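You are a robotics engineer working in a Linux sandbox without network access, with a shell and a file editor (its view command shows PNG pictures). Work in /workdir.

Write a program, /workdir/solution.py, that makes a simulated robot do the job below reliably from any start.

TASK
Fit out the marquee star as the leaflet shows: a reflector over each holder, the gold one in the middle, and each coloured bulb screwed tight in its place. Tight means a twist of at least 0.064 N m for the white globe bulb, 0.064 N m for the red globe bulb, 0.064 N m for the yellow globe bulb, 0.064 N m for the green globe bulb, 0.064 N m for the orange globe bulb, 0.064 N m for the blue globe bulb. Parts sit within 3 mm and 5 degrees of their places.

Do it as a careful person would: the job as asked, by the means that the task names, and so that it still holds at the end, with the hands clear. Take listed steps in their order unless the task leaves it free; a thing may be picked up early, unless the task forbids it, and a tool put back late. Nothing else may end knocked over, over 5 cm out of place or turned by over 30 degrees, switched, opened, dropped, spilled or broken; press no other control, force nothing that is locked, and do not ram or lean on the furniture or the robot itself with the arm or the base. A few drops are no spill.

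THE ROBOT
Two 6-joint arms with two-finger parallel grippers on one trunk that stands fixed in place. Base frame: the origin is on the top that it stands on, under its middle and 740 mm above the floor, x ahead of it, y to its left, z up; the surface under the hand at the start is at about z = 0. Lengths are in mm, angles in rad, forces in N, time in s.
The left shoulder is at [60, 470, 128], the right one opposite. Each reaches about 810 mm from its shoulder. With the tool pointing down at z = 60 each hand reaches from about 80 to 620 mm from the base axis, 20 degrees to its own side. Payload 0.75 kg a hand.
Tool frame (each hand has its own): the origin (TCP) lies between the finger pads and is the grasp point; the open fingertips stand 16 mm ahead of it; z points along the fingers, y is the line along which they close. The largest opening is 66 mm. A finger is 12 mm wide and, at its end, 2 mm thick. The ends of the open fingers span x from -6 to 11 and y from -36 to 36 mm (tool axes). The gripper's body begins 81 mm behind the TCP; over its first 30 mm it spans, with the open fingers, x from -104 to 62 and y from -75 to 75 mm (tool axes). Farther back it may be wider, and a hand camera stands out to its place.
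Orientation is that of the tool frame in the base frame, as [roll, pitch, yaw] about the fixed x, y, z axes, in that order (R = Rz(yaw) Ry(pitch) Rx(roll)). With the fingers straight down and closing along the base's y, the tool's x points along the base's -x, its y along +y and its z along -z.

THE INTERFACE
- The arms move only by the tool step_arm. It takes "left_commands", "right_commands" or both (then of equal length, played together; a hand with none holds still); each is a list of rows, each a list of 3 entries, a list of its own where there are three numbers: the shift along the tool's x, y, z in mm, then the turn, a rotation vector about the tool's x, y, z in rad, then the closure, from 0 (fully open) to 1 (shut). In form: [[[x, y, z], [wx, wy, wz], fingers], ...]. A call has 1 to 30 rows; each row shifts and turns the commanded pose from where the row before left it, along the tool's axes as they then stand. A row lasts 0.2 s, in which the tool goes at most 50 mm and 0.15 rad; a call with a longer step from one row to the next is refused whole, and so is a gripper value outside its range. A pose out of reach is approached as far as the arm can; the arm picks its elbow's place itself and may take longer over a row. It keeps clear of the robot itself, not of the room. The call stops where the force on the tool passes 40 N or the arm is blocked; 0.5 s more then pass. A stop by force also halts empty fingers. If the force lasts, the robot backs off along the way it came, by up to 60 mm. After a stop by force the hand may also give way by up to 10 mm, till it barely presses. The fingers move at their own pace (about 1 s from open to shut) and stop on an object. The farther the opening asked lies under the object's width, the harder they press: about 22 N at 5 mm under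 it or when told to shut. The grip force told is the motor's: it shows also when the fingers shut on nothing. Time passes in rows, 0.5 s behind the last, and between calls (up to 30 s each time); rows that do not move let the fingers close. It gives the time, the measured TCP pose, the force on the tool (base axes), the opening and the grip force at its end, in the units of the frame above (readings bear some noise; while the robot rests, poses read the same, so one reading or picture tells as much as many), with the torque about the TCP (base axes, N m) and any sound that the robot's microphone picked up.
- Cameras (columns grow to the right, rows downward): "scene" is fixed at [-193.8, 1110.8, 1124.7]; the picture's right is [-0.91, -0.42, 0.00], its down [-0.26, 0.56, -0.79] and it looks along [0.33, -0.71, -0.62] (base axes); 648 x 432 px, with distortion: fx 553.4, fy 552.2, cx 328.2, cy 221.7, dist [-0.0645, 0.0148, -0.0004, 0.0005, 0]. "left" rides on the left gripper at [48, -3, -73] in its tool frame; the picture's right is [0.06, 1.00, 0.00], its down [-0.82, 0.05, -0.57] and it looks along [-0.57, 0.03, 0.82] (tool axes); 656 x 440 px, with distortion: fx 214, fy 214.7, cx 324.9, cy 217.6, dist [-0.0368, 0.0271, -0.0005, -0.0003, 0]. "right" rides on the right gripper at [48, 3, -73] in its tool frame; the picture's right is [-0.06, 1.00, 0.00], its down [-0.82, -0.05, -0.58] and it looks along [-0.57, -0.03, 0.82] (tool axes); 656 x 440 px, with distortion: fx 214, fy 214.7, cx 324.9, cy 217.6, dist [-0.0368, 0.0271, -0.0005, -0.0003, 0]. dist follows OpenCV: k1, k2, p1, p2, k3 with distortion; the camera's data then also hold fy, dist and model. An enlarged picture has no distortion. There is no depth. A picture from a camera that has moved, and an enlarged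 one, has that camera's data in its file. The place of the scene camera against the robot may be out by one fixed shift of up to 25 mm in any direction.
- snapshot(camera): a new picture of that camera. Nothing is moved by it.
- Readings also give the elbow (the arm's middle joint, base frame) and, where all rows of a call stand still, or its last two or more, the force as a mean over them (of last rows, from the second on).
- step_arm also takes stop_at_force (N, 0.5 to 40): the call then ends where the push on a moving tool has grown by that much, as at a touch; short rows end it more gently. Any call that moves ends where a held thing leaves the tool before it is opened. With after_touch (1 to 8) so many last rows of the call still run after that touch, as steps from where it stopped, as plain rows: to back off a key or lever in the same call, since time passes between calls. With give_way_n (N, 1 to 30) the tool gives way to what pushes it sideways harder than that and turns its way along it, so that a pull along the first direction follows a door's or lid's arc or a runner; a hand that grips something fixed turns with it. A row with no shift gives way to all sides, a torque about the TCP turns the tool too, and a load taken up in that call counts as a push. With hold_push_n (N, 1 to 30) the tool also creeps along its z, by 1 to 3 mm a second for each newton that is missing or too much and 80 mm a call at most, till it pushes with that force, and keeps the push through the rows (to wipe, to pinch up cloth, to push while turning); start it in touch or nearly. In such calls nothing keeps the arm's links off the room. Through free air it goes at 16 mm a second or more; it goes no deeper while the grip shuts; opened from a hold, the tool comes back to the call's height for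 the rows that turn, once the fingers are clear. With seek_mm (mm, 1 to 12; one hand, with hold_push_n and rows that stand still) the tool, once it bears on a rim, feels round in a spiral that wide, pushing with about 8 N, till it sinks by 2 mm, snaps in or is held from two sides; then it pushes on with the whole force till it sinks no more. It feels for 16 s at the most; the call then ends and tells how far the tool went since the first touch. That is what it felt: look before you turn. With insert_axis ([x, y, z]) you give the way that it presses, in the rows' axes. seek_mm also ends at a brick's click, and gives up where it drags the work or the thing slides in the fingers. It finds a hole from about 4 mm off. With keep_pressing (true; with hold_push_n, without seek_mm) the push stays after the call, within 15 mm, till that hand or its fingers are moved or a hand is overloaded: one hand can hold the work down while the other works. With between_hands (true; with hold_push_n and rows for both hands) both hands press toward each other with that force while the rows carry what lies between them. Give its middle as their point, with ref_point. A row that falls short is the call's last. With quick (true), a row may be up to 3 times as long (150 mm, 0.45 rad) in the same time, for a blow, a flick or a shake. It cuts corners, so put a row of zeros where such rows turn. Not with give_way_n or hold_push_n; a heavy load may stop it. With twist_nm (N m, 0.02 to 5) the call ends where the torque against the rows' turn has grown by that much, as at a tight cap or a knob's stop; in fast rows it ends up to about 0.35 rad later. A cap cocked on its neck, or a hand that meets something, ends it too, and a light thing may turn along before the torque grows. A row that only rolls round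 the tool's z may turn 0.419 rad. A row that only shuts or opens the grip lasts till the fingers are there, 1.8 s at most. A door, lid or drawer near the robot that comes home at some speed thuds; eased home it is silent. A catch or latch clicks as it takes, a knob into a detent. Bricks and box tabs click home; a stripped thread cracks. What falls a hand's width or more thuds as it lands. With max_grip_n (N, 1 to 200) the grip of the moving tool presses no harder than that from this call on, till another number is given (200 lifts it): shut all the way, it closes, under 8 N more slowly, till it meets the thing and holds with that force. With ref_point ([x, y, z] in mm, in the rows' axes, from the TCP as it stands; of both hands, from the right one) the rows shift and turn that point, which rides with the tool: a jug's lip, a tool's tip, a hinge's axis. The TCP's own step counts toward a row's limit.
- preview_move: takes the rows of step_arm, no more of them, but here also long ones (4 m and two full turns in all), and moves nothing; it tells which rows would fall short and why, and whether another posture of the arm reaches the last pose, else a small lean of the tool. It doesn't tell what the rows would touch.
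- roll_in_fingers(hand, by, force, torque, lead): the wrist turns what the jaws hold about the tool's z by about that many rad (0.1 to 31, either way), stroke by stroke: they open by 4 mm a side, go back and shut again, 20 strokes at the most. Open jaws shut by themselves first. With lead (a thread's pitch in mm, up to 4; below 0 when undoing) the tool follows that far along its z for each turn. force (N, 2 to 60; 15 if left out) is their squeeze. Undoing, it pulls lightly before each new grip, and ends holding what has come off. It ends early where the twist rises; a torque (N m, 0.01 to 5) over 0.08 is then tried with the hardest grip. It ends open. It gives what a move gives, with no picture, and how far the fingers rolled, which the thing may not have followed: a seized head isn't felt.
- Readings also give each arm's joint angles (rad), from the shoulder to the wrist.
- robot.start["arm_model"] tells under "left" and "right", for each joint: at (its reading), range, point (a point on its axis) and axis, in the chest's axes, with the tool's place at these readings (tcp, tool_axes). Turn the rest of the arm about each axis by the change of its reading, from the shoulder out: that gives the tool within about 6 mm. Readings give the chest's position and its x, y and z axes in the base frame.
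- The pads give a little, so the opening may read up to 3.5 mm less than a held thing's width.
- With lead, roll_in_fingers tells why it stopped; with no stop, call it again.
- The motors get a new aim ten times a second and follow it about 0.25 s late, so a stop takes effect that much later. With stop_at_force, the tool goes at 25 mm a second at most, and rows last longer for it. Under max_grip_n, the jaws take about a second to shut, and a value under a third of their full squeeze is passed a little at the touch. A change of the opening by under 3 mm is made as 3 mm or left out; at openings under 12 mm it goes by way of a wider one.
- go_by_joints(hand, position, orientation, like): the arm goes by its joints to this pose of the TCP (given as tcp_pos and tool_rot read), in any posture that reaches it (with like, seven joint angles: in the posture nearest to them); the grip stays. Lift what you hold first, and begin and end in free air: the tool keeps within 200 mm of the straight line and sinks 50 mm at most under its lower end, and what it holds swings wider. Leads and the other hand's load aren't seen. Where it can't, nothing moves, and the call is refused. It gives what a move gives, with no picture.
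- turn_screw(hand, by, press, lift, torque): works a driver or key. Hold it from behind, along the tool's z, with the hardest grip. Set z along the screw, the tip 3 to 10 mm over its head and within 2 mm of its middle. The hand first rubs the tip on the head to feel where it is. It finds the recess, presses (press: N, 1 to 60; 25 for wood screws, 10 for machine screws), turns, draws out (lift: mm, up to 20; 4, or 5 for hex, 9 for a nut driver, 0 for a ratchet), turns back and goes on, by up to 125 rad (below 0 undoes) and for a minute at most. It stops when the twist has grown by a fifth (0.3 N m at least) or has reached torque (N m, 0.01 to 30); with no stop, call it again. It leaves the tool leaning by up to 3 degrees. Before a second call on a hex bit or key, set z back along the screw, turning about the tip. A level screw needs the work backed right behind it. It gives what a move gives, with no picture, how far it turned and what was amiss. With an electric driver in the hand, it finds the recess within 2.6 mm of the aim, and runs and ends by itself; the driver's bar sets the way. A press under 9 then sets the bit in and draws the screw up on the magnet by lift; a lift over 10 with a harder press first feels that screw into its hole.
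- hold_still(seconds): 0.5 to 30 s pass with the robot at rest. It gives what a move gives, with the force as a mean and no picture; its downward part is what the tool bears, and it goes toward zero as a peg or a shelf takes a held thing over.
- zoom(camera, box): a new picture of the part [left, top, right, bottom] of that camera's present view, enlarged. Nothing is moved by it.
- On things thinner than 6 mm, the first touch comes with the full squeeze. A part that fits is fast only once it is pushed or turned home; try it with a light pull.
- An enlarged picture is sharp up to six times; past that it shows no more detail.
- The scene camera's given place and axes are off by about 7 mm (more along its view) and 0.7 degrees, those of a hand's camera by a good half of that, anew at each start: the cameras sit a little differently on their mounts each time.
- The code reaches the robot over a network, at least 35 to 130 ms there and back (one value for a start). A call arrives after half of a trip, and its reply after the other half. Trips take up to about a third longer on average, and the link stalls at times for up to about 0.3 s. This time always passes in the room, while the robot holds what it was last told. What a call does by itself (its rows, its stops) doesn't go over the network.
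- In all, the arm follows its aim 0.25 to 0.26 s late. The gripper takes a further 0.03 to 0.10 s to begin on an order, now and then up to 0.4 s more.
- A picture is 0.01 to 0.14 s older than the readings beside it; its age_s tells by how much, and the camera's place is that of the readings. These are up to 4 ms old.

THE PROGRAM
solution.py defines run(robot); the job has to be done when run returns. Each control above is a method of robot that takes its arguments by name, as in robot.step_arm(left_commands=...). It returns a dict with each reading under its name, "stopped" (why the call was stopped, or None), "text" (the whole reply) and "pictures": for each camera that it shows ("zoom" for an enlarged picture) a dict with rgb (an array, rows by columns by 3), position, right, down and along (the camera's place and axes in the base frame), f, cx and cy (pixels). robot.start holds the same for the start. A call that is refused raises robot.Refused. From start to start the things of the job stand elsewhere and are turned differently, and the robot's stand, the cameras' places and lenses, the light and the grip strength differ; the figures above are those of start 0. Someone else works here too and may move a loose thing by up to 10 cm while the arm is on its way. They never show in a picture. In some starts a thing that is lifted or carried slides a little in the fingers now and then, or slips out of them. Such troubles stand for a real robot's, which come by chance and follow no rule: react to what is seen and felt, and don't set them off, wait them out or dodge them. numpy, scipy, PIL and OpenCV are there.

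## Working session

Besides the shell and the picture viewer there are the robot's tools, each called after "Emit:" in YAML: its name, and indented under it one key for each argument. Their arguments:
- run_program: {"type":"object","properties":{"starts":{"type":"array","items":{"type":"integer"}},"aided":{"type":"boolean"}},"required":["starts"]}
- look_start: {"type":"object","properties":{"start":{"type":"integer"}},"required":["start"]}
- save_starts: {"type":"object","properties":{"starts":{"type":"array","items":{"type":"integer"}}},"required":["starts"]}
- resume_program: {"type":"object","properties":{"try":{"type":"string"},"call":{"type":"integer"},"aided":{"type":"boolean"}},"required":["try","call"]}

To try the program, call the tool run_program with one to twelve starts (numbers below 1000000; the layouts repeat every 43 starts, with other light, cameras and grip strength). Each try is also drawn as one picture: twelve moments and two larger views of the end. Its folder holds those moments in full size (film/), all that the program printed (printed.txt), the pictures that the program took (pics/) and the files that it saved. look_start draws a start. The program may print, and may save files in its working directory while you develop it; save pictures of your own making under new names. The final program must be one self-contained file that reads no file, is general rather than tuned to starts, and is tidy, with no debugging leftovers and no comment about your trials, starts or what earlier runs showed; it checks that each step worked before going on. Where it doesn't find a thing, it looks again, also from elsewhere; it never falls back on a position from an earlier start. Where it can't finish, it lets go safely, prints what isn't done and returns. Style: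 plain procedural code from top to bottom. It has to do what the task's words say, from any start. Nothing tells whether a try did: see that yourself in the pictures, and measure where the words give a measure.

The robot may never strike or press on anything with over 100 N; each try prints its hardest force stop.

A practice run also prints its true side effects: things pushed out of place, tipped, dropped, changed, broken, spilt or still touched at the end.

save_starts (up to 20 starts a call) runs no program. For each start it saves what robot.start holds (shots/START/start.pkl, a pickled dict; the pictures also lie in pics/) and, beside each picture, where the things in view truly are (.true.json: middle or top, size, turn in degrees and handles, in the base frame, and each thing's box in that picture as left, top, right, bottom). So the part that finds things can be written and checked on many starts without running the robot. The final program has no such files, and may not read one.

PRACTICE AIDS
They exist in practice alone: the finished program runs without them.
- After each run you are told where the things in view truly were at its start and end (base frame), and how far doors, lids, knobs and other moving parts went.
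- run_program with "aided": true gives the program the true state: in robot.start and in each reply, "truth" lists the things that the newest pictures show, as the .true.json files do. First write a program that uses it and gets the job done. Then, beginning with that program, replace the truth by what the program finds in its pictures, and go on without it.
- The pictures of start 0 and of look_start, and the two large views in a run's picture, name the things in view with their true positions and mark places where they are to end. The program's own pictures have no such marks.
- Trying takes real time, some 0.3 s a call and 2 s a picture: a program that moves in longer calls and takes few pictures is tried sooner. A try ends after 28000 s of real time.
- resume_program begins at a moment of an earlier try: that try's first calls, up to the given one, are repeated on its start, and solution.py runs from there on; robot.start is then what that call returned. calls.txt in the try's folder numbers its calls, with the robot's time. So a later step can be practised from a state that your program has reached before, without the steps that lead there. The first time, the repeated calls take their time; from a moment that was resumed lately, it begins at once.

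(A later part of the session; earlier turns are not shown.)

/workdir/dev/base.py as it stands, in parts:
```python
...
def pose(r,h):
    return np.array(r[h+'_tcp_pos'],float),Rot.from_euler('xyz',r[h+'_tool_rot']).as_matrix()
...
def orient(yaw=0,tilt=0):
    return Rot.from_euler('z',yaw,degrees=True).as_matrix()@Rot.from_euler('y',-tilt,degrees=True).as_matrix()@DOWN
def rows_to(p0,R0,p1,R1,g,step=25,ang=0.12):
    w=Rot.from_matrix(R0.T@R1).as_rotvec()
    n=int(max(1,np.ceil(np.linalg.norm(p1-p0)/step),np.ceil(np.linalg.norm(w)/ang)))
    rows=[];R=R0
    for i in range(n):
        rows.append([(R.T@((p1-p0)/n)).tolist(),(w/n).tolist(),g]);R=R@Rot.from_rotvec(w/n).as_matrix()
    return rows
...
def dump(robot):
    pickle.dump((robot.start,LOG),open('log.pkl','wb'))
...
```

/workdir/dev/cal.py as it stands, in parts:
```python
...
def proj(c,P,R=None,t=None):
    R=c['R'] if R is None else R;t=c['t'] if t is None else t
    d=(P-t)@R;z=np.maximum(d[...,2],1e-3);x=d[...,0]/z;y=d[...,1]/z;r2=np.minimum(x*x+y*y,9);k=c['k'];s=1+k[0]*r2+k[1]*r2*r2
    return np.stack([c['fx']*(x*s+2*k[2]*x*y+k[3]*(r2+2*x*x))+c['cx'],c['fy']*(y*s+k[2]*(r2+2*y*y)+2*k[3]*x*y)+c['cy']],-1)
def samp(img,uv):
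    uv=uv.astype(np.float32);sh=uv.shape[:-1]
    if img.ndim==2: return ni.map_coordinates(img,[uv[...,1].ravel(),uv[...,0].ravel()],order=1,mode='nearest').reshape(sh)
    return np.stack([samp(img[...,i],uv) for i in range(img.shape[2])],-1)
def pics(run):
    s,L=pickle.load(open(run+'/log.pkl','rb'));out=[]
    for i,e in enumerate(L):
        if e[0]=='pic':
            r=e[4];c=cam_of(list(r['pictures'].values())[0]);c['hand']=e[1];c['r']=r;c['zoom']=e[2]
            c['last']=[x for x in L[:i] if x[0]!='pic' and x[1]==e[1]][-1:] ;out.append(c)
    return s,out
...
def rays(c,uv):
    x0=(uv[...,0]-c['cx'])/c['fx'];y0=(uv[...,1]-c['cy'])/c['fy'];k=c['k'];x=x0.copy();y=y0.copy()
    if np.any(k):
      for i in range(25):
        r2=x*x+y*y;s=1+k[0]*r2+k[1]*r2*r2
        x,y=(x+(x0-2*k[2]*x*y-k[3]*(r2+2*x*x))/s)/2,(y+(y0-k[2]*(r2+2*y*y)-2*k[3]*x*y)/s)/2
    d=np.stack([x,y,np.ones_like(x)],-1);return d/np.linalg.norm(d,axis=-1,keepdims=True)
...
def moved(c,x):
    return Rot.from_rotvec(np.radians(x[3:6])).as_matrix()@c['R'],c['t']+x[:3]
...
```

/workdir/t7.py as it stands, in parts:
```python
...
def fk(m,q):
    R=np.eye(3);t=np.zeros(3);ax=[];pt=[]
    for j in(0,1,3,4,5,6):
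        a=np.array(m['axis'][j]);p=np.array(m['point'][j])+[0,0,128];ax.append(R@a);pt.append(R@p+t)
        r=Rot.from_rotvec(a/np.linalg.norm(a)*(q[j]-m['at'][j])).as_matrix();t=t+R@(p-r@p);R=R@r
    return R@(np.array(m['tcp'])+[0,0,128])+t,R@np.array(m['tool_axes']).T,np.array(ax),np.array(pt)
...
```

```bash
cd /workdir; cat > t8.py <<'E'
exec(open('t7.py').read().split("for run in")[0])
def data(run,h):
    st,P=pics(run);m=st['arm_model'][h];D=[];prev=np.array(m['at'])
    _,L=pickle.load(open(run+'/log.pkl','rb'));Q=[prev]+[np.array(e[4][h+'_joint angles']) for e in L if e[0]!='pic' and e[1]==h]
    for c in C:
        if c['run']!=run or c['hand']!=h: continue
        q=np.array(c['last'][0][4][h+'_joint angles']);i=[k for k,x in enumerate(Q) if np.allclose(x,q)][0]
        D.append((q,np.sign(q-Q[i-1]),moved(c,c['x']),c['i']))
    return m,D
J=[0,1,3,4,5,6]
def tau(m,q):
    p,R,ax,pt=fk(m,q);coms=[(pt[1]+pt[2])/2,(pt[2]+pt[4])/2,p-R[:,2]*120-R[:,0]*10];ms=[.8,.9,1.0];first=[1,2,5]
    return np.array([sum(ax[j]@np.cross(c-pt[j],[0,0,-9.81e-3*w]) for c,w,f in zip(coms,ms,first) if j<=f) for j in range(6)])
for run in ['runs/006_start8','runs/006_start2']:
  for h in('left','right'):
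    m,D=data(run,h);D=[d for d in D if d[0][3]>.45]
    Rm=Rot.from_euler('xyz',[-35.12,0,90+(3.4 if h=='right' else -3.4)],degrees=True).as_matrix();tm=np.array([48,3 if h=='right' else -3,-73.])
    T=[tau(m,d[0]) for d in D]
    for name,w in [('off',(1e3,1e3,1e3)),('comp',(.3,1e3,1e3)),('back',(.3,1,1e3)),('sign',(.3,1e3,1))]:
        def res(v):
            out=[]
            for (q,s,(Rc,tc),i),t in zip(D,T):
                q=q.copy();q[J]+=np.radians(v[:6]+v[12:18]*t+v[18:24]*s[J]+v[24:30]*np.tanh(t/.05));p,R,_,_=fk(m,q)
                Rp=R@Rot.from_rotvec(np.radians(v[9:12])).as_matrix()@Rm;tp=p+R@(tm+v[6:9])
                dR=Rot.from_matrix(Rc@Rp.T);e=tc+dR.apply(p-tp)-p
                out.append(np.r_[e,np.degrees(dR.as_rotvec())*3])
            return np.r_[np.ravel(out),v[:6]/5,v[6:9]/6,v[9:12]/.5,v[12:18]*w[0],v[18:24]*w[1],v[24:30]*w[2]]
        o=least_squares(res,np.zeros(30));r=o.fun[:len(D)*6].reshape(-1,6)/[1,1,1,3,3,3]
        print(run[5:],h,name,len(D),'rms',r.std(0),'off',o.x[:6],'mnt',o.x[6:12],'\n      ',{'off':'','comp':o.x[12:18],'back':(o.x[12:18],o.x[18:24]),'sign':(o.x[12:18],o.x[24:])}[name])
E
python3 t8.py | sed 's/array//g'
```

```text
006_start8 left off 11 rms [0.65 1.82 2.77 0.31 0.27 0.08] off [ 0.24  1.62 -1.66 -3.22  2.76  0.29] mnt [ 2.83  1.62 -6.04  0.56 -0.1  -0.01] 
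       
006_start8 left comp 11 rms [0.67 1.78 1.2  0.28 0.22 0.08] off [ 0.21  4.12 -1.36 -3.18  2.57  0.25] mnt [ 3.    1.4  -7.08  0.51  0.06 -0.01] 
       [-0.   -0.29 -0.07 -1.64 -0.02  0.01]
006_start8 left back 11 rms [0.71 1.4  1.24 0.23 0.21 0.13] off [ 0.23  4.07 -1.89 -3.26  2.5   0.31] mnt [ 2.71  1.43 -7.96  0.59  0.04 -0.01] 
       (([ 0.  , -0.28,  0.07, -1.44,  0.07,  0.01]), ([-0.11,  0.07,  0.1 ,  0.  ,  0.19,  0.06]))
006_start8 left sign 11 rms [0.51 1.6  1.19 0.26 0.28 0.09] off [ 0.2   3.92 -2.33 -3.17  2.73  0.25] mnt [ 2.57  1.4  -6.86  0.5  -0.13 -0.01] 
       (([ 0.  , -0.29,  0.17, -4.02,  0.33,  0.01]), ([ 0.  ,  0.16, -0.09,  0.54, -0.13,  0.02]))
006_start8 right off 12 rms [0.71 0.82 0.69 0.23 0.16 0.15] off [-1.11  0.28 -0.62  1.27  2.04 -1.64] mnt [-1.68  1.74 -4.34 -0.34 -0.01 -0.03] 
       
006_start8 right comp 12 rms [0.72 0.84 0.46 0.21 0.18 0.15] off [-1.11  0.73 -1.75  1.27  1.99 -1.64] mnt [-1.74  1.75 -4.98 -0.34  0.01 -0.03] 
       [ 0.   -0.05  0.28 -0.06 -0.42 -0.01]
006_start8 right back 12 rms [0.67 0.77 0.43 0.2  0.19 0.12] off [-1.1   0.8  -1.71  1.26  1.92 -1.61] mnt [-1.72  1.71 -5.46 -0.35  0.03 -0.03] 
       (([-0.  , -0.06,  0.28, -0.14, -0.52, -0.03]), ([-0.04, -0.02, -0.02,  0.02,  0.02,  0.08]))
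006_start8 right sign 12 rms [0.71 0.75 0.47 0.22 0.19 0.15] off [-1.11  0.73 -1.33  1.26  2.   -1.64] mnt [-1.86  1.77 -5.01 -0.35 -0.05 -0.03] 
       (([ 0.  , -0.05,  0.19, -0.87, -0.62, -0.01]), ([-0.  ,  0.03, -0.05,  0.17,  0.11, -0.02]))
006_start2 left off 11 rms [0.52 0.65 0.55 0.11 0.08 0.06] off [-0.05 -0.13 -0.07  0.85 -0.23  1.1 ] mnt [-3.42  0.27  3.85  0.3   0.52 -0.01] 
       
006_start2 left comp 11 rms [0.5  0.61 0.5  0.1  0.09 0.07] off [-0.05 -0.02 -1.35  0.85 -0.28  1.1 ] mnt [-3.33  0.26  3.56  0.3   0.58 -0.01] 
       [-0.   -0.01  0.31 -0.59 -0.18  0.03]
006_start2 left back 11 rms [0.44 0.52 0.35 0.09 0.1  0.08] off [-0.06  0.12 -1.17  0.89 -0.31  1.08] mnt [-3.27  0.25  3.69  0.26  0.61 -0.01] 
       (([ 0.  , -0.03,  0.27, -0.74, -0.45,  0.03]), ([ 0.03, -0.07, -0.12, -0.01, -0.16,  0.02]))
006_start2 left sign 11 rms [0.5  0.61 0.5  0.1  0.09 0.07] off [-0.05 -0.01 -1.2   0.85 -0.29  1.1 ] mnt [-3.32  0.26  3.54  0.3   0.59 -0.01] 
       (([ 0.  , -0.01,  0.28, -0.54, -0.22,  0.03]), ([ 0.  , -0.  , -0.05, -0.01,  0.02,  0.05]))
006_start2 right off 12 rms [0.43 0.36 0.51 0.1  0.09 0.08] off [-0.7  -0.6   0.76  2.33 -0.88  3.45] mnt [-2.8  -3.93  0.59  0.21 -0.01  0.06] 
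       
006_start2 right comp 12 rms [0.42 0.38 0.3  0.09 0.09 0.08] off [-0.7  -1.02  0.3   2.33 -0.87  3.45] mnt [-2.8  -3.92  0.62  0.2  -0.02  0.06] 
       [-0.    0.05  0.11  0.16 -0.11 -0.01]
006_start2 right back 12 rms [0.37 0.36 0.3  0.08 0.09 0.07] off [-0.7  -1.    0.28  2.33 -0.87  3.45] mnt [-2.78 -3.93  0.63  0.21 -0.01  0.06] 
       (([-0.  ,  0.05,  0.12, -0.01, -0.28,  0.  ]), ([ 0.02, -0.  , -0.03,  0.01, -0.08,  0.06]))
006_start2 right sign 12 rms [0.41 0.37 0.3  0.09 0.09 0.08] off [-0.7  -0.97  0.66  2.33 -0.88  3.45] mnt [-2.79 -3.93  0.55  0.2  -0.02  0.06] 
       (([-0.  ,  0.05,  0.02,  0.47, -0.27, -0.01]), ([-0.  , -0.04,  0.03, -0.05,  0.06, -0.02]))
```

```bash
cd /workdir; cat > dev/kin0.py <<'E'
def rot(axis,a):
    c,s=np.cos(a),np.sin(a)
    return np.array([[[1,0,0],[0,c,-s],[0,s,c]],[[c,0,s],[0,1,0],[-s,0,c]],[[c,-s,0],[s,c,0],[0,0,1]]][axis],float)
L1,L2,L3,EO=305.87,300.,199.8,np.radians(11.22)
MM=np.array([[0,0,1],[0,1,0],[-1,0,0.]])
def SH(h): return np.array([60,470 if h=='left' else -470,127.8])
def fk(h,q):
    A=rot(2,q[0]);F=A@rot(1,q[1]+q[2]-np.pi/2);R=F@rot(0,q[3])@rot(1,q[4])@rot(0,q[5])@MM
    e=SH(h)+L1*(A@rot(1,q[1]+EO))[:,2];w=e+L2*F[:,0]
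    return w+L3*R[:,2],R
def ik(h,p,R):
    w=p-L3*R[:,2]-SH(h);r=np.hypot(w[0],w[1]);d=np.linalg.norm(w)
    b=np.arccos(np.clip((d*d-L1*L1-L2*L2)/(2*L1*L2),-1,1))
    q0=np.arctan2(w[1],w[0]);q1=np.arctan2(r,w[2])-np.arctan2(L2*np.sin(b),L1+L2*np.cos(b))-EO;q2=b+EO
    W=(rot(2,q0)@rot(1,q1+q2-np.pi/2)).T@R@MM.T
    return np.array([q0,q1,q2,np.arctan2(W[1,0],-W[2,0]),np.arccos(W[0,0]),np.arctan2(W[0,1],W[0,2])])
E
cat dev/base.py dev/kin0.py > solution.py; cat >> solution.py <<'E'
def run(robot):
    rng=np.random.default_rng(0);D=[]
    C={h:pose(robot.start,h) for h in('left','right')}
    for k,(p,y,tl) in enumerate([([400,-130,150],45,0),([300,-300,130],30,-10),([400,-110,130],45,40)]):
        T={'right':(np.array(p,float),orient(y,tl)),'left':(np.array(p,float)*[1,-1,1],orient(-y,tl))}
        U0={h:ik(h,*T[h]) for h in T};off=np.zeros(6)
        for i in range(22):
            if i: off=np.clip(off+rng.normal(size=6)*rng.choice([.004,.012,.025])*[.6,1.3,.8,1,1,1],-.04,.04)
            N={h:fk(h,U0[h]+off) for h in T}
            rows={h:rows_to(*C[h],*N[h],0,30,.12) for h in T};n=max(map(len,rows.values()))
            r=robot.step_arm(**{h+'_commands':rows[h]+[[[0,0,0],[0,0,0],0]]*(n-len(rows[h])+(i==0)) for h in T});C=N
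            r2=robot.hold_still(seconds=0.7) if i%3==0 else r
            for h in T: D.append((h,k,U0[h]+off,ik(h,*pose(r,h)),ik(h,*pose(r2,h)),r[h+'_ft_force'],r[h+'_torque'],r[h+'_joint angles']))
    pickle.dump(D,open('id.pkl','wb'))
E
```

```text
(no output)
```

Emit:
run_program:
  starts: [1,3,4,5]

```text
start 1: the program ran to its end; ended at 90 s after 90 calls; force stops 0; side effects: none; picture: runs/008_start1/film.png
truly, at the start (base frame, mm): gold reflector middle [374.0, 273.0, 20.0], turned -90.0 degrees; silver reflector middle [469.0, 273.0, 20.0], turned -90.0 degrees; silver reflector middle [307.0, 157.0, 20.0], turned -177.0 degrees; silver reflector middle [374.0, 168.0, 20.0], turned -90.0 degrees; silver reflector middle [469.0, 168.0, 20.0], turned -90.0 degrees; silver reflector middle [279.0, 273.0, 20.0], turned -90.0 degrees; white globe bulb middle [245.0, -454.0, 20.0], turned -23.0 degrees; red globe bulb middle [374.0, -262.0, 42.0], turned -90.0 degrees; yellow globe bulb middle [489.0, -481.0, 17.0], turned 65.0 degrees; green globe bulb middle [445.0, -215.0, 31.0], turned 90.0 degrees; orange globe bulb middle [279.0, -262.0, 42.0], turned -90.0 degrees; blue globe bulb middle [401.0, -462.0, 20.0], turned -38.0 degrees; marquee star middle [376.0, -47.0, 32.0], turned -90.0 degrees; black project board middle [374.0, -47.0, 13.0], turned -90.0 degrees; marquee star leaflet middle [644.0, -47.0, 133.0], turned -90.0 degrees
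truly, at the end (base frame, mm): gold reflector middle [374.0, 273.0, 20.0], turned -90.0 degrees; silver reflector middle [469.0, 273.0, 20.0], turned -90.0 degrees; silver reflector middle [307.0, 157.0, 20.0], turned -177.0 degrees; silver reflector middle [374.0, 168.0, 20.0], turned -90.0 degrees; silver reflector middle [469.0, 168.0, 20.0], turned -90.0 degrees; silver reflector middle [279.0, 273.0, 20.0], turned -90.0 degrees; white globe bulb middle [245.0, -454.0, 20.0], turned -23.0 degrees; red globe bulb middle [374.0, -262.0, 42.0], turned -90.0 degrees; yellow globe bulb middle [489.0, -481.0, 17.0], turned 65.0 degrees; green globe bulb middle [445.0, -215.0, 31.0], turned 90.0 degrees; orange globe bulb middle [279.0, -262.0, 42.0], turned -90.0 degrees; marquee star middle [376.0, -47.0, 32.0], turned -90.0 degrees; black project board middle [374.0, -47.0, 13.0], turned -90.0 degrees; marquee star leaflet middle [644.0, -47.0, 133.0], turned -90.0 degrees; blue t-shirt middle [353.0, 484.0, 46.0], its own corners (two of the hem, then the upper outer ends) [[311.0, 386.0, 2.0], [329.0, 418.0, 1.0], [392.0, 387.0, 30.0], [379.0, 388.0, 4.0]], the middle of its top edge [374.0, 543.0, 79.0], 12% lying open

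start 3: the program ran to its end; ended at 86 s after 90 calls; force stops 0; side effects: none; picture: runs/008_start3/film.png
truly, at the start (base frame, mm): gold reflector middle [374.0, 273.0, 20.0], turned -90.0 degrees; silver reflector middle [543.0, 288.0, 16.0], turned 15.0 degrees; silver reflector middle [279.0, 168.0, 20.0], turned -90.0 degrees; silver reflector middle [374.0, 168.0, 20.0], turned -90.0 degrees; silver reflector middle [469.0, 168.0, 20.0], turned -90.0 degrees; silver reflector middle [279.0, 273.0, 20.0], turned -90.0 degrees; white globe bulb middle [357.0, -323.0, 31.0], turned 132.0 degrees; red globe bulb middle [374.0, -262.0, 42.0], turned -90.0 degrees; yellow globe bulb middle [496.0, -565.0, 16.0], turned -146.0 degrees; green globe bulb middle [469.0, -262.0, 42.0], turned -90.0 degrees; orange globe bulb middle [279.0, -262.0, 42.0], turned -90.0 degrees; blue globe bulb middle [396.0, -447.0, 20.0], turned -79.0 degrees; marquee star middle [376.0, -47.0, 32.0], turned -90.0 degrees; black project board middle [374.0, -47.0, 13.0], turned -90.0 degrees; marquee star leaflet middle [644.0, -47.0, 133.0], turned -90.0 degrees; blue t-shirt middle [353.0, 485.0, 46.0], its own corners (two of the hem, then the upper outer ends) [[310.0, 386.0, 2.0], [328.0, 418.0, 1.0], [392.0, 388.0, 30.0], [378.0, 389.0, 4.0]], the middle of its top edge [374.0, 543.0, 79.0], 12% lying open
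truly, at the end (base frame, mm): gold reflector middle [374.0, 273.0, 20.0], turned -90.0 degrees; silver reflector middle [543.0, 288.0, 16.0], turned 15.0 degrees; silver reflector middle [279.0, 168.0, 20.0], turned -90.0 degrees; silver reflector middle [374.0, 168.0, 20.0], turned -90.0 degrees; silver reflector middle [469.0, 168.0, 20.0], turned -90.0 degrees; silver reflector middle [279.0, 273.0, 20.0], turned -90.0 degrees; white globe bulb middle [357.0, -323.0, 31.0], turned 132.0 degrees; red globe bulb middle [374.0, -262.0, 42.0], turned -90.0 degrees; yellow globe bulb middle [496.0, -565.0, 16.0], turned -146.0 degrees; green globe bulb middle [469.0, -262.0, 42.0], turned -90.0 degrees; orange globe bulb middle [279.0, -262.0, 42.0], turned -90.0 degrees; blue globe bulb middle [396.0, -447.0, 20.0], turned -79.0 degrees; marquee star middle [376.0, -47.0, 32.0], turned -90.0 degrees; black project board middle [374.0, -47.0, 13.0], turned -90.0 degrees; marquee star leaflet middle [644.0, -47.0, 133.0], turned -90.0 degrees; blue t-shirt middle [353.0, 485.0, 46.0], its own corners (two of the hem, then the upper outer ends) [[310.0, 386.0, 2.0], [328.0, 418.0, 1.0], [392.0, 388.0, 30.0], [378.0, 389.0, 4.0]], the middle of its top edge [374.0, 543.0, 79.0], 12% lying open

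start 4: the program ran to its end; ended at 85 s after 90 calls; force stops 0; side effects: none; picture: runs/008_start4/film.png
truly, at the start (base frame, mm): gold reflector middle [374.0, 273.0, 20.0], turned -90.0 degrees; silver reflector middle [469.0, 273.0, 20.0], turned -90.0 degrees; silver reflector middle [211.0, 329.0, 15.0], turned 72.0 degrees; silver reflector middle [374.0, 168.0, 20.0], turned -90.0 degrees; silver reflector middle [469.0, 168.0, 20.0], turned -90.0 degrees; silver reflector middle [279.0, 273.0, 20.0], turned -90.0 degrees; white globe bulb middle [315.0, -489.0, 16.0], turned -70.0 degrees; red globe bulb middle [359.0, -218.0, 28.0], turned 139.0 degrees; yellow globe bulb middle [521.0, -388.0, 30.0], turned 136.0 degrees; green globe bulb middle [511.0, -262.0, 33.0], turned -34.0 degrees; orange globe bulb middle [279.0, -262.0, 42.0], turned -90.0 degrees; blue globe bulb middle [271.0, -535.0, 17.0], turned 109.0 degrees; marquee star middle [376.0, -47.0, 32.0], turned -90.0 degrees; black project board middle [374.0, -47.0, 13.0], turned -90.0 degrees; marquee star leaflet middle [647.0, -35.0, 133.0], turned -90.0 degrees; blue t-shirt middle [353.0, 485.0, 46.0], its own corners (two of the hem, then the upper outer ends) [[310.0, 386.0, 2.0], [328.0, 418.0, 1.0], [392.0, 388.0, 30.0], [378.0, 389.0, 4.0]], the middle of its top edge [374.0, 543.0, 79.0], 12% lying open
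truly, at the end (base frame, mm): gold reflector middle [374.0, 273.0, 20.0], turned -90.0 degrees; silver reflector middle [469.0, 273.0, 20.0], turned -90.0 degrees; silver reflector middle [211.0, 329.0, 15.0], turned 72.0 degrees; silver reflector middle [374.0, 168.0, 20.0], turned -90.0 degrees; silver reflector middle [469.0, 168.0, 20.0], turned -90.0 degrees; silver reflector middle [279.0, 273.0, 20.0], turned -90.0 degrees; red globe bulb middle [359.0, -218.0, 28.0], turned 139.0 degrees; yellow globe bulb middle [521.0, -388.0, 30.0], turned 136.0 degrees; green globe bulb middle [511.0, -262.0, 33.0], turned -34.0 degrees; orange globe bulb middle [279.0, -262.0, 42.0], turned -90.0 degrees; blue globe bulb middle [271.0, -535.0, 17.0], turned 109.0 degrees; marquee star middle [376.0, -47.0, 32.0], turned -90.0 degrees; black project board middle [374.0, -47.0, 13.0], turned -90.0 degrees; marquee star leaflet middle [647.0, -35.0, 133.0], turned -90.0 degrees; blue t-shirt middle [353.0, 485.0, 46.0], its own corners (two of the hem, then the upper outer ends) [[310.0, 386.0, 2.0], [328.0, 418.0, 1.0], [392.0, 388.0, 30.0], [378.0, 389.0, 4.0]], the middle of its top edge [374.0, 543.0, 79.0], 12% lying open

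start 5: the program ran to its end; ended at 93 s after 90 calls; force stops 0; side effects: none; picture: runs/008_start5/film.png
truly, at the start (base frame, mm): gold reflector middle [374.0, 273.0, 20.0], turned -90.0 degrees; silver reflector middle [540.0, 308.0, 17.0], turned -84.0 degrees; silver reflector middle [216.0, 268.0, 20.0], turned -1.0 degrees; silver reflector middle [374.0, 168.0, 20.0], turned -90.0 degrees; silver reflector middle [469.0, 168.0, 20.0], turned -90.0 degrees; silver reflector middle [279.0, 273.0, 20.0], turned -90.0 degrees; white globe bulb middle [438.0, -442.0, 20.0], turned 126.0 degrees; red globe bulb middle [360.0, -201.0, 35.0], turned 102.0 degrees; yellow globe bulb middle [512.0, -300.0, 31.0], turned -179.0 degrees; green globe bulb middle [469.0, -262.0, 42.0], turned -90.0 degrees; orange globe bulb middle [279.0, -262.0, 42.0], turned -90.0 degrees; blue globe bulb middle [277.0, -464.0, 20.0], turned -111.0 degrees; marquee star middle [376.0, -47.0, 32.0], turned -90.0 degrees; black project board middle [374.0, -47.0, 13.0], turned -90.0 degrees; marquee star leaflet middle [644.0, -47.0, 133.0], turned -90.0 degrees; blue t-shirt middle [353.0, 485.0, 46.0], its own corners (two of the hem, then the upper outer ends) [[310.0, 386.0, 2.0], [328.0, 418.0, 1.0], [392.0, 388.0, 30.0], [378.0, 389.0, 4.0]], the middle of its top edge [374.0, 543.0, 79.0], 12% lying open
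truly, at the end (base frame, mm): gold reflector middle [374.0, 273.0, 20.0], turned -90.0 degrees; silver reflector middle [540.0, 308.0, 17.0], turned -84.0 degrees; silver reflector middle [216.0, 268.0, 20.0], turned -1.0 degrees; silver reflector middle [374.0, 168.0, 20.0], turned -90.0 degrees; silver reflector middle [469.0, 168.0, 20.0], turned -90.0 degrees; silver reflector middle [279.0, 273.0, 20.0], turned -90.0 degrees; white globe bulb middle [438.0, -442.0, 20.0], turned 126.0 degrees; red globe bulb middle [360.0, -201.0, 35.0], turned 102.0 degrees; yellow globe bulb middle [512.0, -300.0, 31.0], turned -179.0 degrees; green globe bulb middle [469.0, -262.0, 42.0], turned -90.0 degrees; orange globe bulb middle [279.0, -262.0, 42.0], turned -90.0 degrees; blue globe bulb middle [277.0, -464.0, 20.0], turned -111.0 degrees; marquee star middle [376.0, -47.0, 32.0], turned -90.0 degrees; black project board middle [374.0, -47.0, 13.0], turned -90.0 degrees; marquee star leaflet middle [644.0, -47.0, 133.0], turned -90.0 degrees; blue t-shirt middle [353.0, 485.0, 46.0], its own corners (two of the hem, then the upper outer ends) [[310.0, 386.0, 2.0], [328.0, 418.0, 1.0], [392.0, 388.0, 30.0], [378.0, 389.0, 4.0]], the middle of its top edge [374.0, 543.0, 79.0], 12% lying open
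```

```bash
cd /workdir; cat > t9.py <<'E'
import pickle,glob,numpy as np
from scipy.optimize import least_squares
np.set_printoptions(precision=1,suppress=True,linewidth=200)
for f in sorted(glob.glob('runs/008*/id.pkl')):
  D=pickle.load(open(f,'rb'))
  for h in('left','right'):
    for k in range(3):
        d=[x for x in D if x[0]==h and x[1]==k];U=np.array([x[2] for x in d])*1e3;Q=np.array([x[3] for x in d])*1e3;Q2=np.array([x[4] for x in d])*1e3
        out=[]
        for j in range(6):
            res=lambda v:np.clip(Q2[:-1,j],U[1:,j]-v[0]-v[1],U[1:,j]-v[0]+v[1])-Q[1:,j]
            e=U[:,j]-Q[:,j];o=least_squares(res,[(e.max()+e.min())/2,(e.max()-e.min())/2*.8]);out.append(np.r_[o.x,o.fun.std()])
        out=np.array(out);print(f[5:15],h[0],k,'mid',out[:,0],'half',out[:,1],'rms',out[:,2],'creep',np.abs(Q2-Q)[::3].mean(0))
d=[x for x in D if x[0]=='right' and x[1]==0]
for a,b in zip(d,d[1:]): print('du',(b[2]-a[2])*1e3,'dq',(b[3]-a[4])*1e3,'e',(b[2]-b[3])*1e3)
E
python3 t9.py
```

```text
008_start1 l 0 mid [-2.4 -5.3 -6.1  4.6  2.3 -2.9] half [ 3.5 17.5 10.6  2.1  2.6  4.4] rms [1.5 2.5 3.6 1.9 3.3 2.4] creep [0.6 0.7 1.4 1.  1.2 0.7]
008_start1 l 1 mid [-3.2  7.7 -5.9  9.8  5.  -7.2] half [ 3.1 17.   8.7  2.2  5.3  3.7] rms [1.9 1.7 1.2 2.3 2.3 2.7] creep [0.7 0.8 0.9 0.4 1.1 1. ]
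008_start1 l 2 mid [ -2.2   4.9  -7.4  17.1   0.1 -14.6] half [ 2.8 17.5  6.   5.7  0.5  3.4] rms [1.3 0.5 2.6 3.4 3.4 5.5] creep [0.6 0.7 1.6 2.9 1.5 3.5]
008_start1 r 0 mid [ -0.2 -14.4   5.5   3.9  -1.9  -0.2] half [ 3.4 17.   6.5  2.3  4.6  3. ] rms [1.9 1.2 1.9 1.5 3.3 2.1] creep [0.2 0.8 1.3 0.3 0.9 0.9]
008_start1 r 1 mid [ 1.  -1.2 -1.9 -0.1  2.8  1.3] half [ 3.8 17.4  5.4  2.6  4.8  2.9] rms [1.5 1.2 1.8 2.  2.  2.7] creep [0.7 0.8 0.7 1.2 1.  1.8]
008_start1 r 2 mid [ 0.6 -2.3 -1.8  3.8 -3.8 -0.8] half [ 2.9 18.8  7.   0.5  4.1  2.6] rms [1.6 0.5 1.8 6.4 2.4 7.1] creep [0.3 0.5 1.1 1.2 1.1 1.4]
008_start3 l 0 mid [-0.5 -5.1  0.9  2.6 -1.1 -1.5] half [ 2.4 18.6  8.2  2.6  5.8  2.2] rms [1.2 2.7 4.2 1.7 3.2 2. ] creep [0.6 0.9 1.4 1.4 1.9 0.9]
008_start3 l 1 mid [-1.   0.9 -2.6  6.4  2.8 -2.8] half [ 1.7 15.5  5.4  3.8  3.4  2.7] rms [1.8 2.4 1.1 1.6 2.4 2.9] creep [0.5 0.7 0.4 0.5 0.8 0.6]
008_start3 l 2 mid [ 1.9 -1.6 -3.2  1.9 -0.6  0.2] half [ 3.5 19.1  6.   4.8  4.9  5.8] rms [2.2 0.5 1.9 7.8 3.8 9.4] creep [0.5 0.7 1.4 2.  1.2 1.7]
008_start3 r 0 mid [ -0.7 -13.2   5.    0.7  -5.6   0.9] half [ 2.9 19.   5.4  3.3  4.2  2.3] rms [1.3 2.  3.6 2.4 3.1 1.9] creep [1.  1.1 1.  0.7 1.7 0.7]
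008_start3 r 1 mid [ 0.5 -0.4 -0.4 -1.3 -1.3  1.2] half [ 3.4 16.   6.9  2.9  4.3  2.5] rms [2.  1.2 1.2 2.  2.3 3.1] creep [0.9 0.8 1.2 1.3 0.9 1.5]
008_start3 r 2 mid [ 1.1 -6.7  0.1 -3.6 -8.3  4.4] half [ 2.7 17.3  8.7  5.4  4.5  0.1] rms [1.7 1.2 2.1 8.5 3.6 8.6] creep [0.8 0.3 1.  4.5 1.  4.8]
008_start4 l 0 mid [-2.3 -6.5 -1.5  3.9  1.3 -0.7] half [ 4.  23.5  5.9  2.7  5.1  3.6] rms [1.2 1.8 3.4 1.7 3.5 2.3] creep [0.3 0.5 1.5 0.4 1.3 0.5]
008_start4 l 1 mid [-2.   3.2 -4.8  8.1  2.8 -3.7] half [ 3.4 15.8  4.3  3.6  7.7  5.3] rms [3.1 0.9 1.5 2.1 2.  3.8] creep [0.6 0.8 0.6 0.6 0.5 0.7]
008_start4 l 2 mid [ 1.4 -3.4 -2.7  3.3 -1.2  1.8] half [ 2.6 19.4  8.2  2.5  4.8  3.9] rms [ 1.3  0.5  2.1 10.2  3.  10.4] creep [0.6 0.5 0.8 3.6 1.2 4. ]
008_start4 r 0 mid [  1.5 -13.4   4.   -0.8  -4.6   4.7] half [ 3.9 21.3  6.1  2.9  3.5  4.9] rms [1.8 2.7 4.  2.  2.8 1.9] creep [0.5 0.8 1.1 0.6 0.9 1.5]
008_start4 r 1 mid [ 4.2 -1.3 -0.9 -3.9 -0.5  7. ] half [ 3.8 16.1  6.5  2.5  4.7  4.7] rms [1.1 1.8 1.7 1.7 1.9 2.5] creep [0.8 1.3 0.4 0.3 0.6 1.2]
008_start4 r 2 mid [  1.  -10.2   1.5  -3.2  -2.4   4. ] half [ 3.8 18.8  6.4  3.9  2.8  4.1] rms [1.9 0.6 1.6 8.8 2.2 9.7] creep [0.7 0.4 1.  3.8 1.5 3.9]
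008_start5 l 0 mid [-1.5 -7.1  1.2  3.  -2.6 -1.8] half [ 2.5 21.6  6.1  3.1  3.9  4.8] rms [0.9 1.5 3.  2.1 2.8 1.4] creep [0.6 0.7 1.1 0.8 1.  1.6]
008_start5 l 1 mid [-3.4  1.2 -2.6  6.3  4.3 -5.3] half [ 2.1 14.6  5.1  2.5  2.9  2.4] rms [1.4 0.9 1.  1.8 1.9 2.4] creep [1.  0.5 0.5 0.3 0.8 0.8]
008_start5 l 2 mid [ 0.6 -0.  -3.1  3.   1.5 -2.3] half [ 2.8 19.3  7.5  2.4  4.4 -0.3] rms [1.4 0.4 2.2 7.3 2.7 7.2] creep [0.6 0.7 1.4 2.5 1.7 2.5]
008_start5 r 0 mid [  0.4 -10.9   0.1  -0.5   0.   -0.4] half [ 2.3 22.5  8.7  1.6  5.5  1.6] rms [0.9 1.7 3.9 2.  3.3 1.7] creep [0.2 1.1 1.7 0.8 1.5 0.5]
008_start5 r 1 mid [ 3.  -0.8 -3.4 -4.1 -0.4  3.4] half [ 2.8 14.7  5.9  3.5  4.   2.8] rms [1.5 2.1 1.1 1.6 2.2 2.6] creep [0.6 0.7 0.7 0.4 0.8 0.4]
008_start5 r 2 mid [ -0.7  -7.1  -0.2   0.3  -5.1 -41.3] half [  3.2  19.6   6.9   1.2   6.  -37.7] rms [1.2 0.6 2.4 6.7 3.1 6.8] creep [0.3 0.5 1.3 1.2 1.8 1.2]
du [ 0.9 -2.1  6.1  1.3 -6.4  4.3] dq [ 0.4  2.3 -3.3 -0.2 -1.   0.4] e [-0.8  4.3  0.   1.9 -6.6  2.8]
du [  6.8 -11.  -12.1  -7.5   0.5 -27.9] dq [  2.6  -1.1  -5.5  -4.8  -2.5 -27. ] e [ 3.4 -5.6 -6.7 -0.8 -3.6  1.9]
du [ -1.6 -19.4  -7.   -6.5  -3.8   4.9] dq [ 0.9 -0.1 -2.7 -6.9 -7.3  7.6] e [  0.9 -24.9 -11.   -0.5  -0.1  -0.7]
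du [-0.9 21.3 -6.4  4.2 10.8  1.1] dq [ 0.   0.7 -5.4 -0.   6.8 -0.1] e [  0.2  -2.7 -11.1   3.8   3.6  -0.4]
du [-11.2 -28.8  -9.2   5.5 -25.2  -5.2] dq [ -9.7   0.1 -12.3   9.5 -13.6  -1.5] e [ -1.3 -31.6  -7.9  -0.3  -8.1  -4.1]
du [ 1.3  1.1  1.1 -2.6 -0.5  3.1] dq [-0.3  0.1 -2.3  0.1 -1.7 -0.3] e [  0.4 -30.6  -4.5  -3.   -6.8  -0.7]
du [ 3.6 -1.1  4.8  5.4  3.1  1.1] dq [ 0.4 -1.1 -1.1  0.  -0.8  0.4] e [  3.5 -27.9  -0.3   2.3   0.1  -0. ]
du [ 21.9  63.7  36.   32.9   8.9 -21.5] dq [ 21.7  22.3  35.7  34.1   3.2 -19.8] e [ 3.8 13.6 -0.   1.   5.8 -1.7]
du [ -0.1  16.3 -25.8   7.4  10.7  17.4] dq [  1.7  20.3 -15.2   7.5  16.7  12.6] e [  2.    9.6 -10.6   0.9  -0.1   3. ]
du [-1.6 -2.3 -3.7  0.  -2.   1.3] dq [ 0.7  3.1 -8.9 -0.8  1.6  4.8] e [ 0.5  3.6 -3.7 -1.3 -3.9 -0.4]
du [ -3.9   2.3  26.4   0.  -36.2   1.3] dq [ -2.2   2.3   3.8   0.5 -27.1  -0.4] e [ -1.1   3.6  19.   -1.8 -13.    1.3]
du [ 15.1 -20.1  29.7 -33.    0.   23.4] dq [ 12.    0.3  41.  -35.   -9.1  24.7] e [  2.  -16.8   7.6   0.2  -3.9  -0. ]
du [  0.7  20.1   0.  -15.8   0.  -27.3] dq [ -0.5   0.6  -0.9  -9.3   0.3 -29.4] e [ 3.1  3.6  6.1 -6.4 -2.7  2.1]
du [  8.9   0.    0.  -18.9  42.2  -7.2] dq [  9.5   0.6   5.5 -22.2  30.3  -0.6] e [ 2.6  3.   0.6 -3.   9.2 -4.5]
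du [ 0.  -6.8 -7.1  3.  12.4  1.9] dq [ 2.5 -0.7  4.4 -2.4 12.2  0.4] e [  0.1  -3.  -10.8   2.4   9.4  -3. ]
du [-20.1 -45.5   7.1  24.7  -4.1 -10.9] dq [-16.7 -12.   -0.8  22.5   6.4 -11.3] e [ -3.5 -36.9  -1.6   4.7  -3.3  -2.6]
du [ 13.1 -27.7 -14.3  15.5 -50.5   9.7] dq [  7.  -34.5  -6.6  22.7 -50.2   4.5] e [  2.6 -30.   -9.2  -2.5  -3.6   2.6]
du [ 1.6  0.   4.  17.4  0.  35.5] dq [ 2.9 -1.2 -5.2 11.6  0.7 36.6] e [  1.3 -28.8   0.1   3.2  -4.3   1.5]
du [1.7 4.4 3.7 3.2 3.4 0.3] dq [ 0.5 -1.2  1.3  5.   2.8  1. ] e [  2.9 -21.7   3.3  -0.6  -4.1   1.4]
du [-0.3 -4.  -4.6  1.  -2.3 -4.1] dq [ 0.1  0.1 -0.4 -0.  -2.7  1. ] e [  2.5 -25.8  -0.8   0.4  -3.7  -3.8]
du [-7.5  4.2  3.4  2.9 -0.2 12.5] dq [-3.3 -0.7 -0.1  4.8 -3.6  8. ] e [ -1.7 -20.9   2.7  -1.5  -0.2   0.8]
```

```bash
cd /workdir; cat > t10.py <<'E'
sys=__import__('sys');sys.path.insert(0,'dev')
from cal import *
for run in('runs/006_start8','runs/006_start2','runs/007_start8'):
  st,P=pics(run)
  for a,b in zip(P,P[1:]):
    if b['zoom'] and not a['zoom'] and a['hand']==b['hand']:
        g=cv2.GaussianBlur(b['rgb'][...,1].astype(np.float32),(0,0),b['fx']/214*.7);H,W=g.shape
        uv=np.stack(np.meshgrid(np.arange(10,W-10,3.),np.arange(10,H-10,3.)),-1).reshape(-1,2)
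        u=proj(a,rays(b,uv),np.eye(3),np.zeros(3));ga=a['rgb'][...,1].astype(np.float32);t=samp(g,uv)
        o=least_squares(lambda x:samp(ga,u+x[:2]+(u-u.mean(0))*x[4]/100)*x[2]+x[3]-t,[.1,.1,1,0,0.01],diff_step=None,jac=lambda x:np.stack([(samp(ga,u+x[:2]+(u-u.mean(0))*x[4]/100+d)-samp(ga,u+x[:2]+(u-u.mean(0))*x[4]/100-d))*x[2] for d in([.5,0],[0,.5])]+[samp(ga,u+x[:2]),np.ones(len(u)),sum((samp(ga,u+x[:2]+d)-samp(ga,u+x[:2]-d))*(u-u.mean(0))[:,i]/100 for i,d in enumerate(([.5,0],[0,.5])))],1),loss='soft_l1',f_scale=5)
        print(b['zoom'],b['fx'],b['cx'],b['cy'],g.shape,o.x)
E
python3 t10.py
```

```text
[225, 60, 425, 194] 693.8 327.3 517.4 (444, 656) [-0.34 -0.34  0.87 -1.3   0.16]
[225, 60, 425, 194] 693.8 327.3 517.4 (444, 656) [-0.33 -0.47  1.17  1.83 -0.23]
[225, 60, 425, 194] 693.8 327.3 517.4 (444, 656) [-0.23 -0.49  0.86 -0.42 -0.04]
[225, 60, 425, 194] 693.8 327.3 517.4 (444, 656) [-0.26 -1.01  1.12  2.04  0.25]
[196, 95, 421, 245] 616.9 375.7 360.0 (444, 656) [-0.26 -0.45  1.02  1.9  -0.  ]
[206, 98, 431, 248] 616.7 346.4 351.4 (444, 656) [-0.22 -0.13  0.9  -0.78 -0.01]
[228, 56, 453, 206] 616.7 282.2 473.3 (444, 656) [-0.06 -0.59  0.98  0.02  0.1 ]
[222, 131, 447, 281] 617.4 299.4 255.4 (444, 656) [-0.35 -0.44  0.91 -0.2   0.07]
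[216, 117, 441, 267] 616.9 317.1 296.2 (444, 656) [-0.27 -0.55  0.93  0.52 -0.06]
[222, 70, 447, 220] 616.9 299.8 432.7 (444, 656) [-0.29 -0.41  0.96 -2.56  0.06]
[204, 180, 429, 330] 616.1 352.3 112.7 (444, 656) [-0.41 -0.09  0.79 -2.98  0.16]
```

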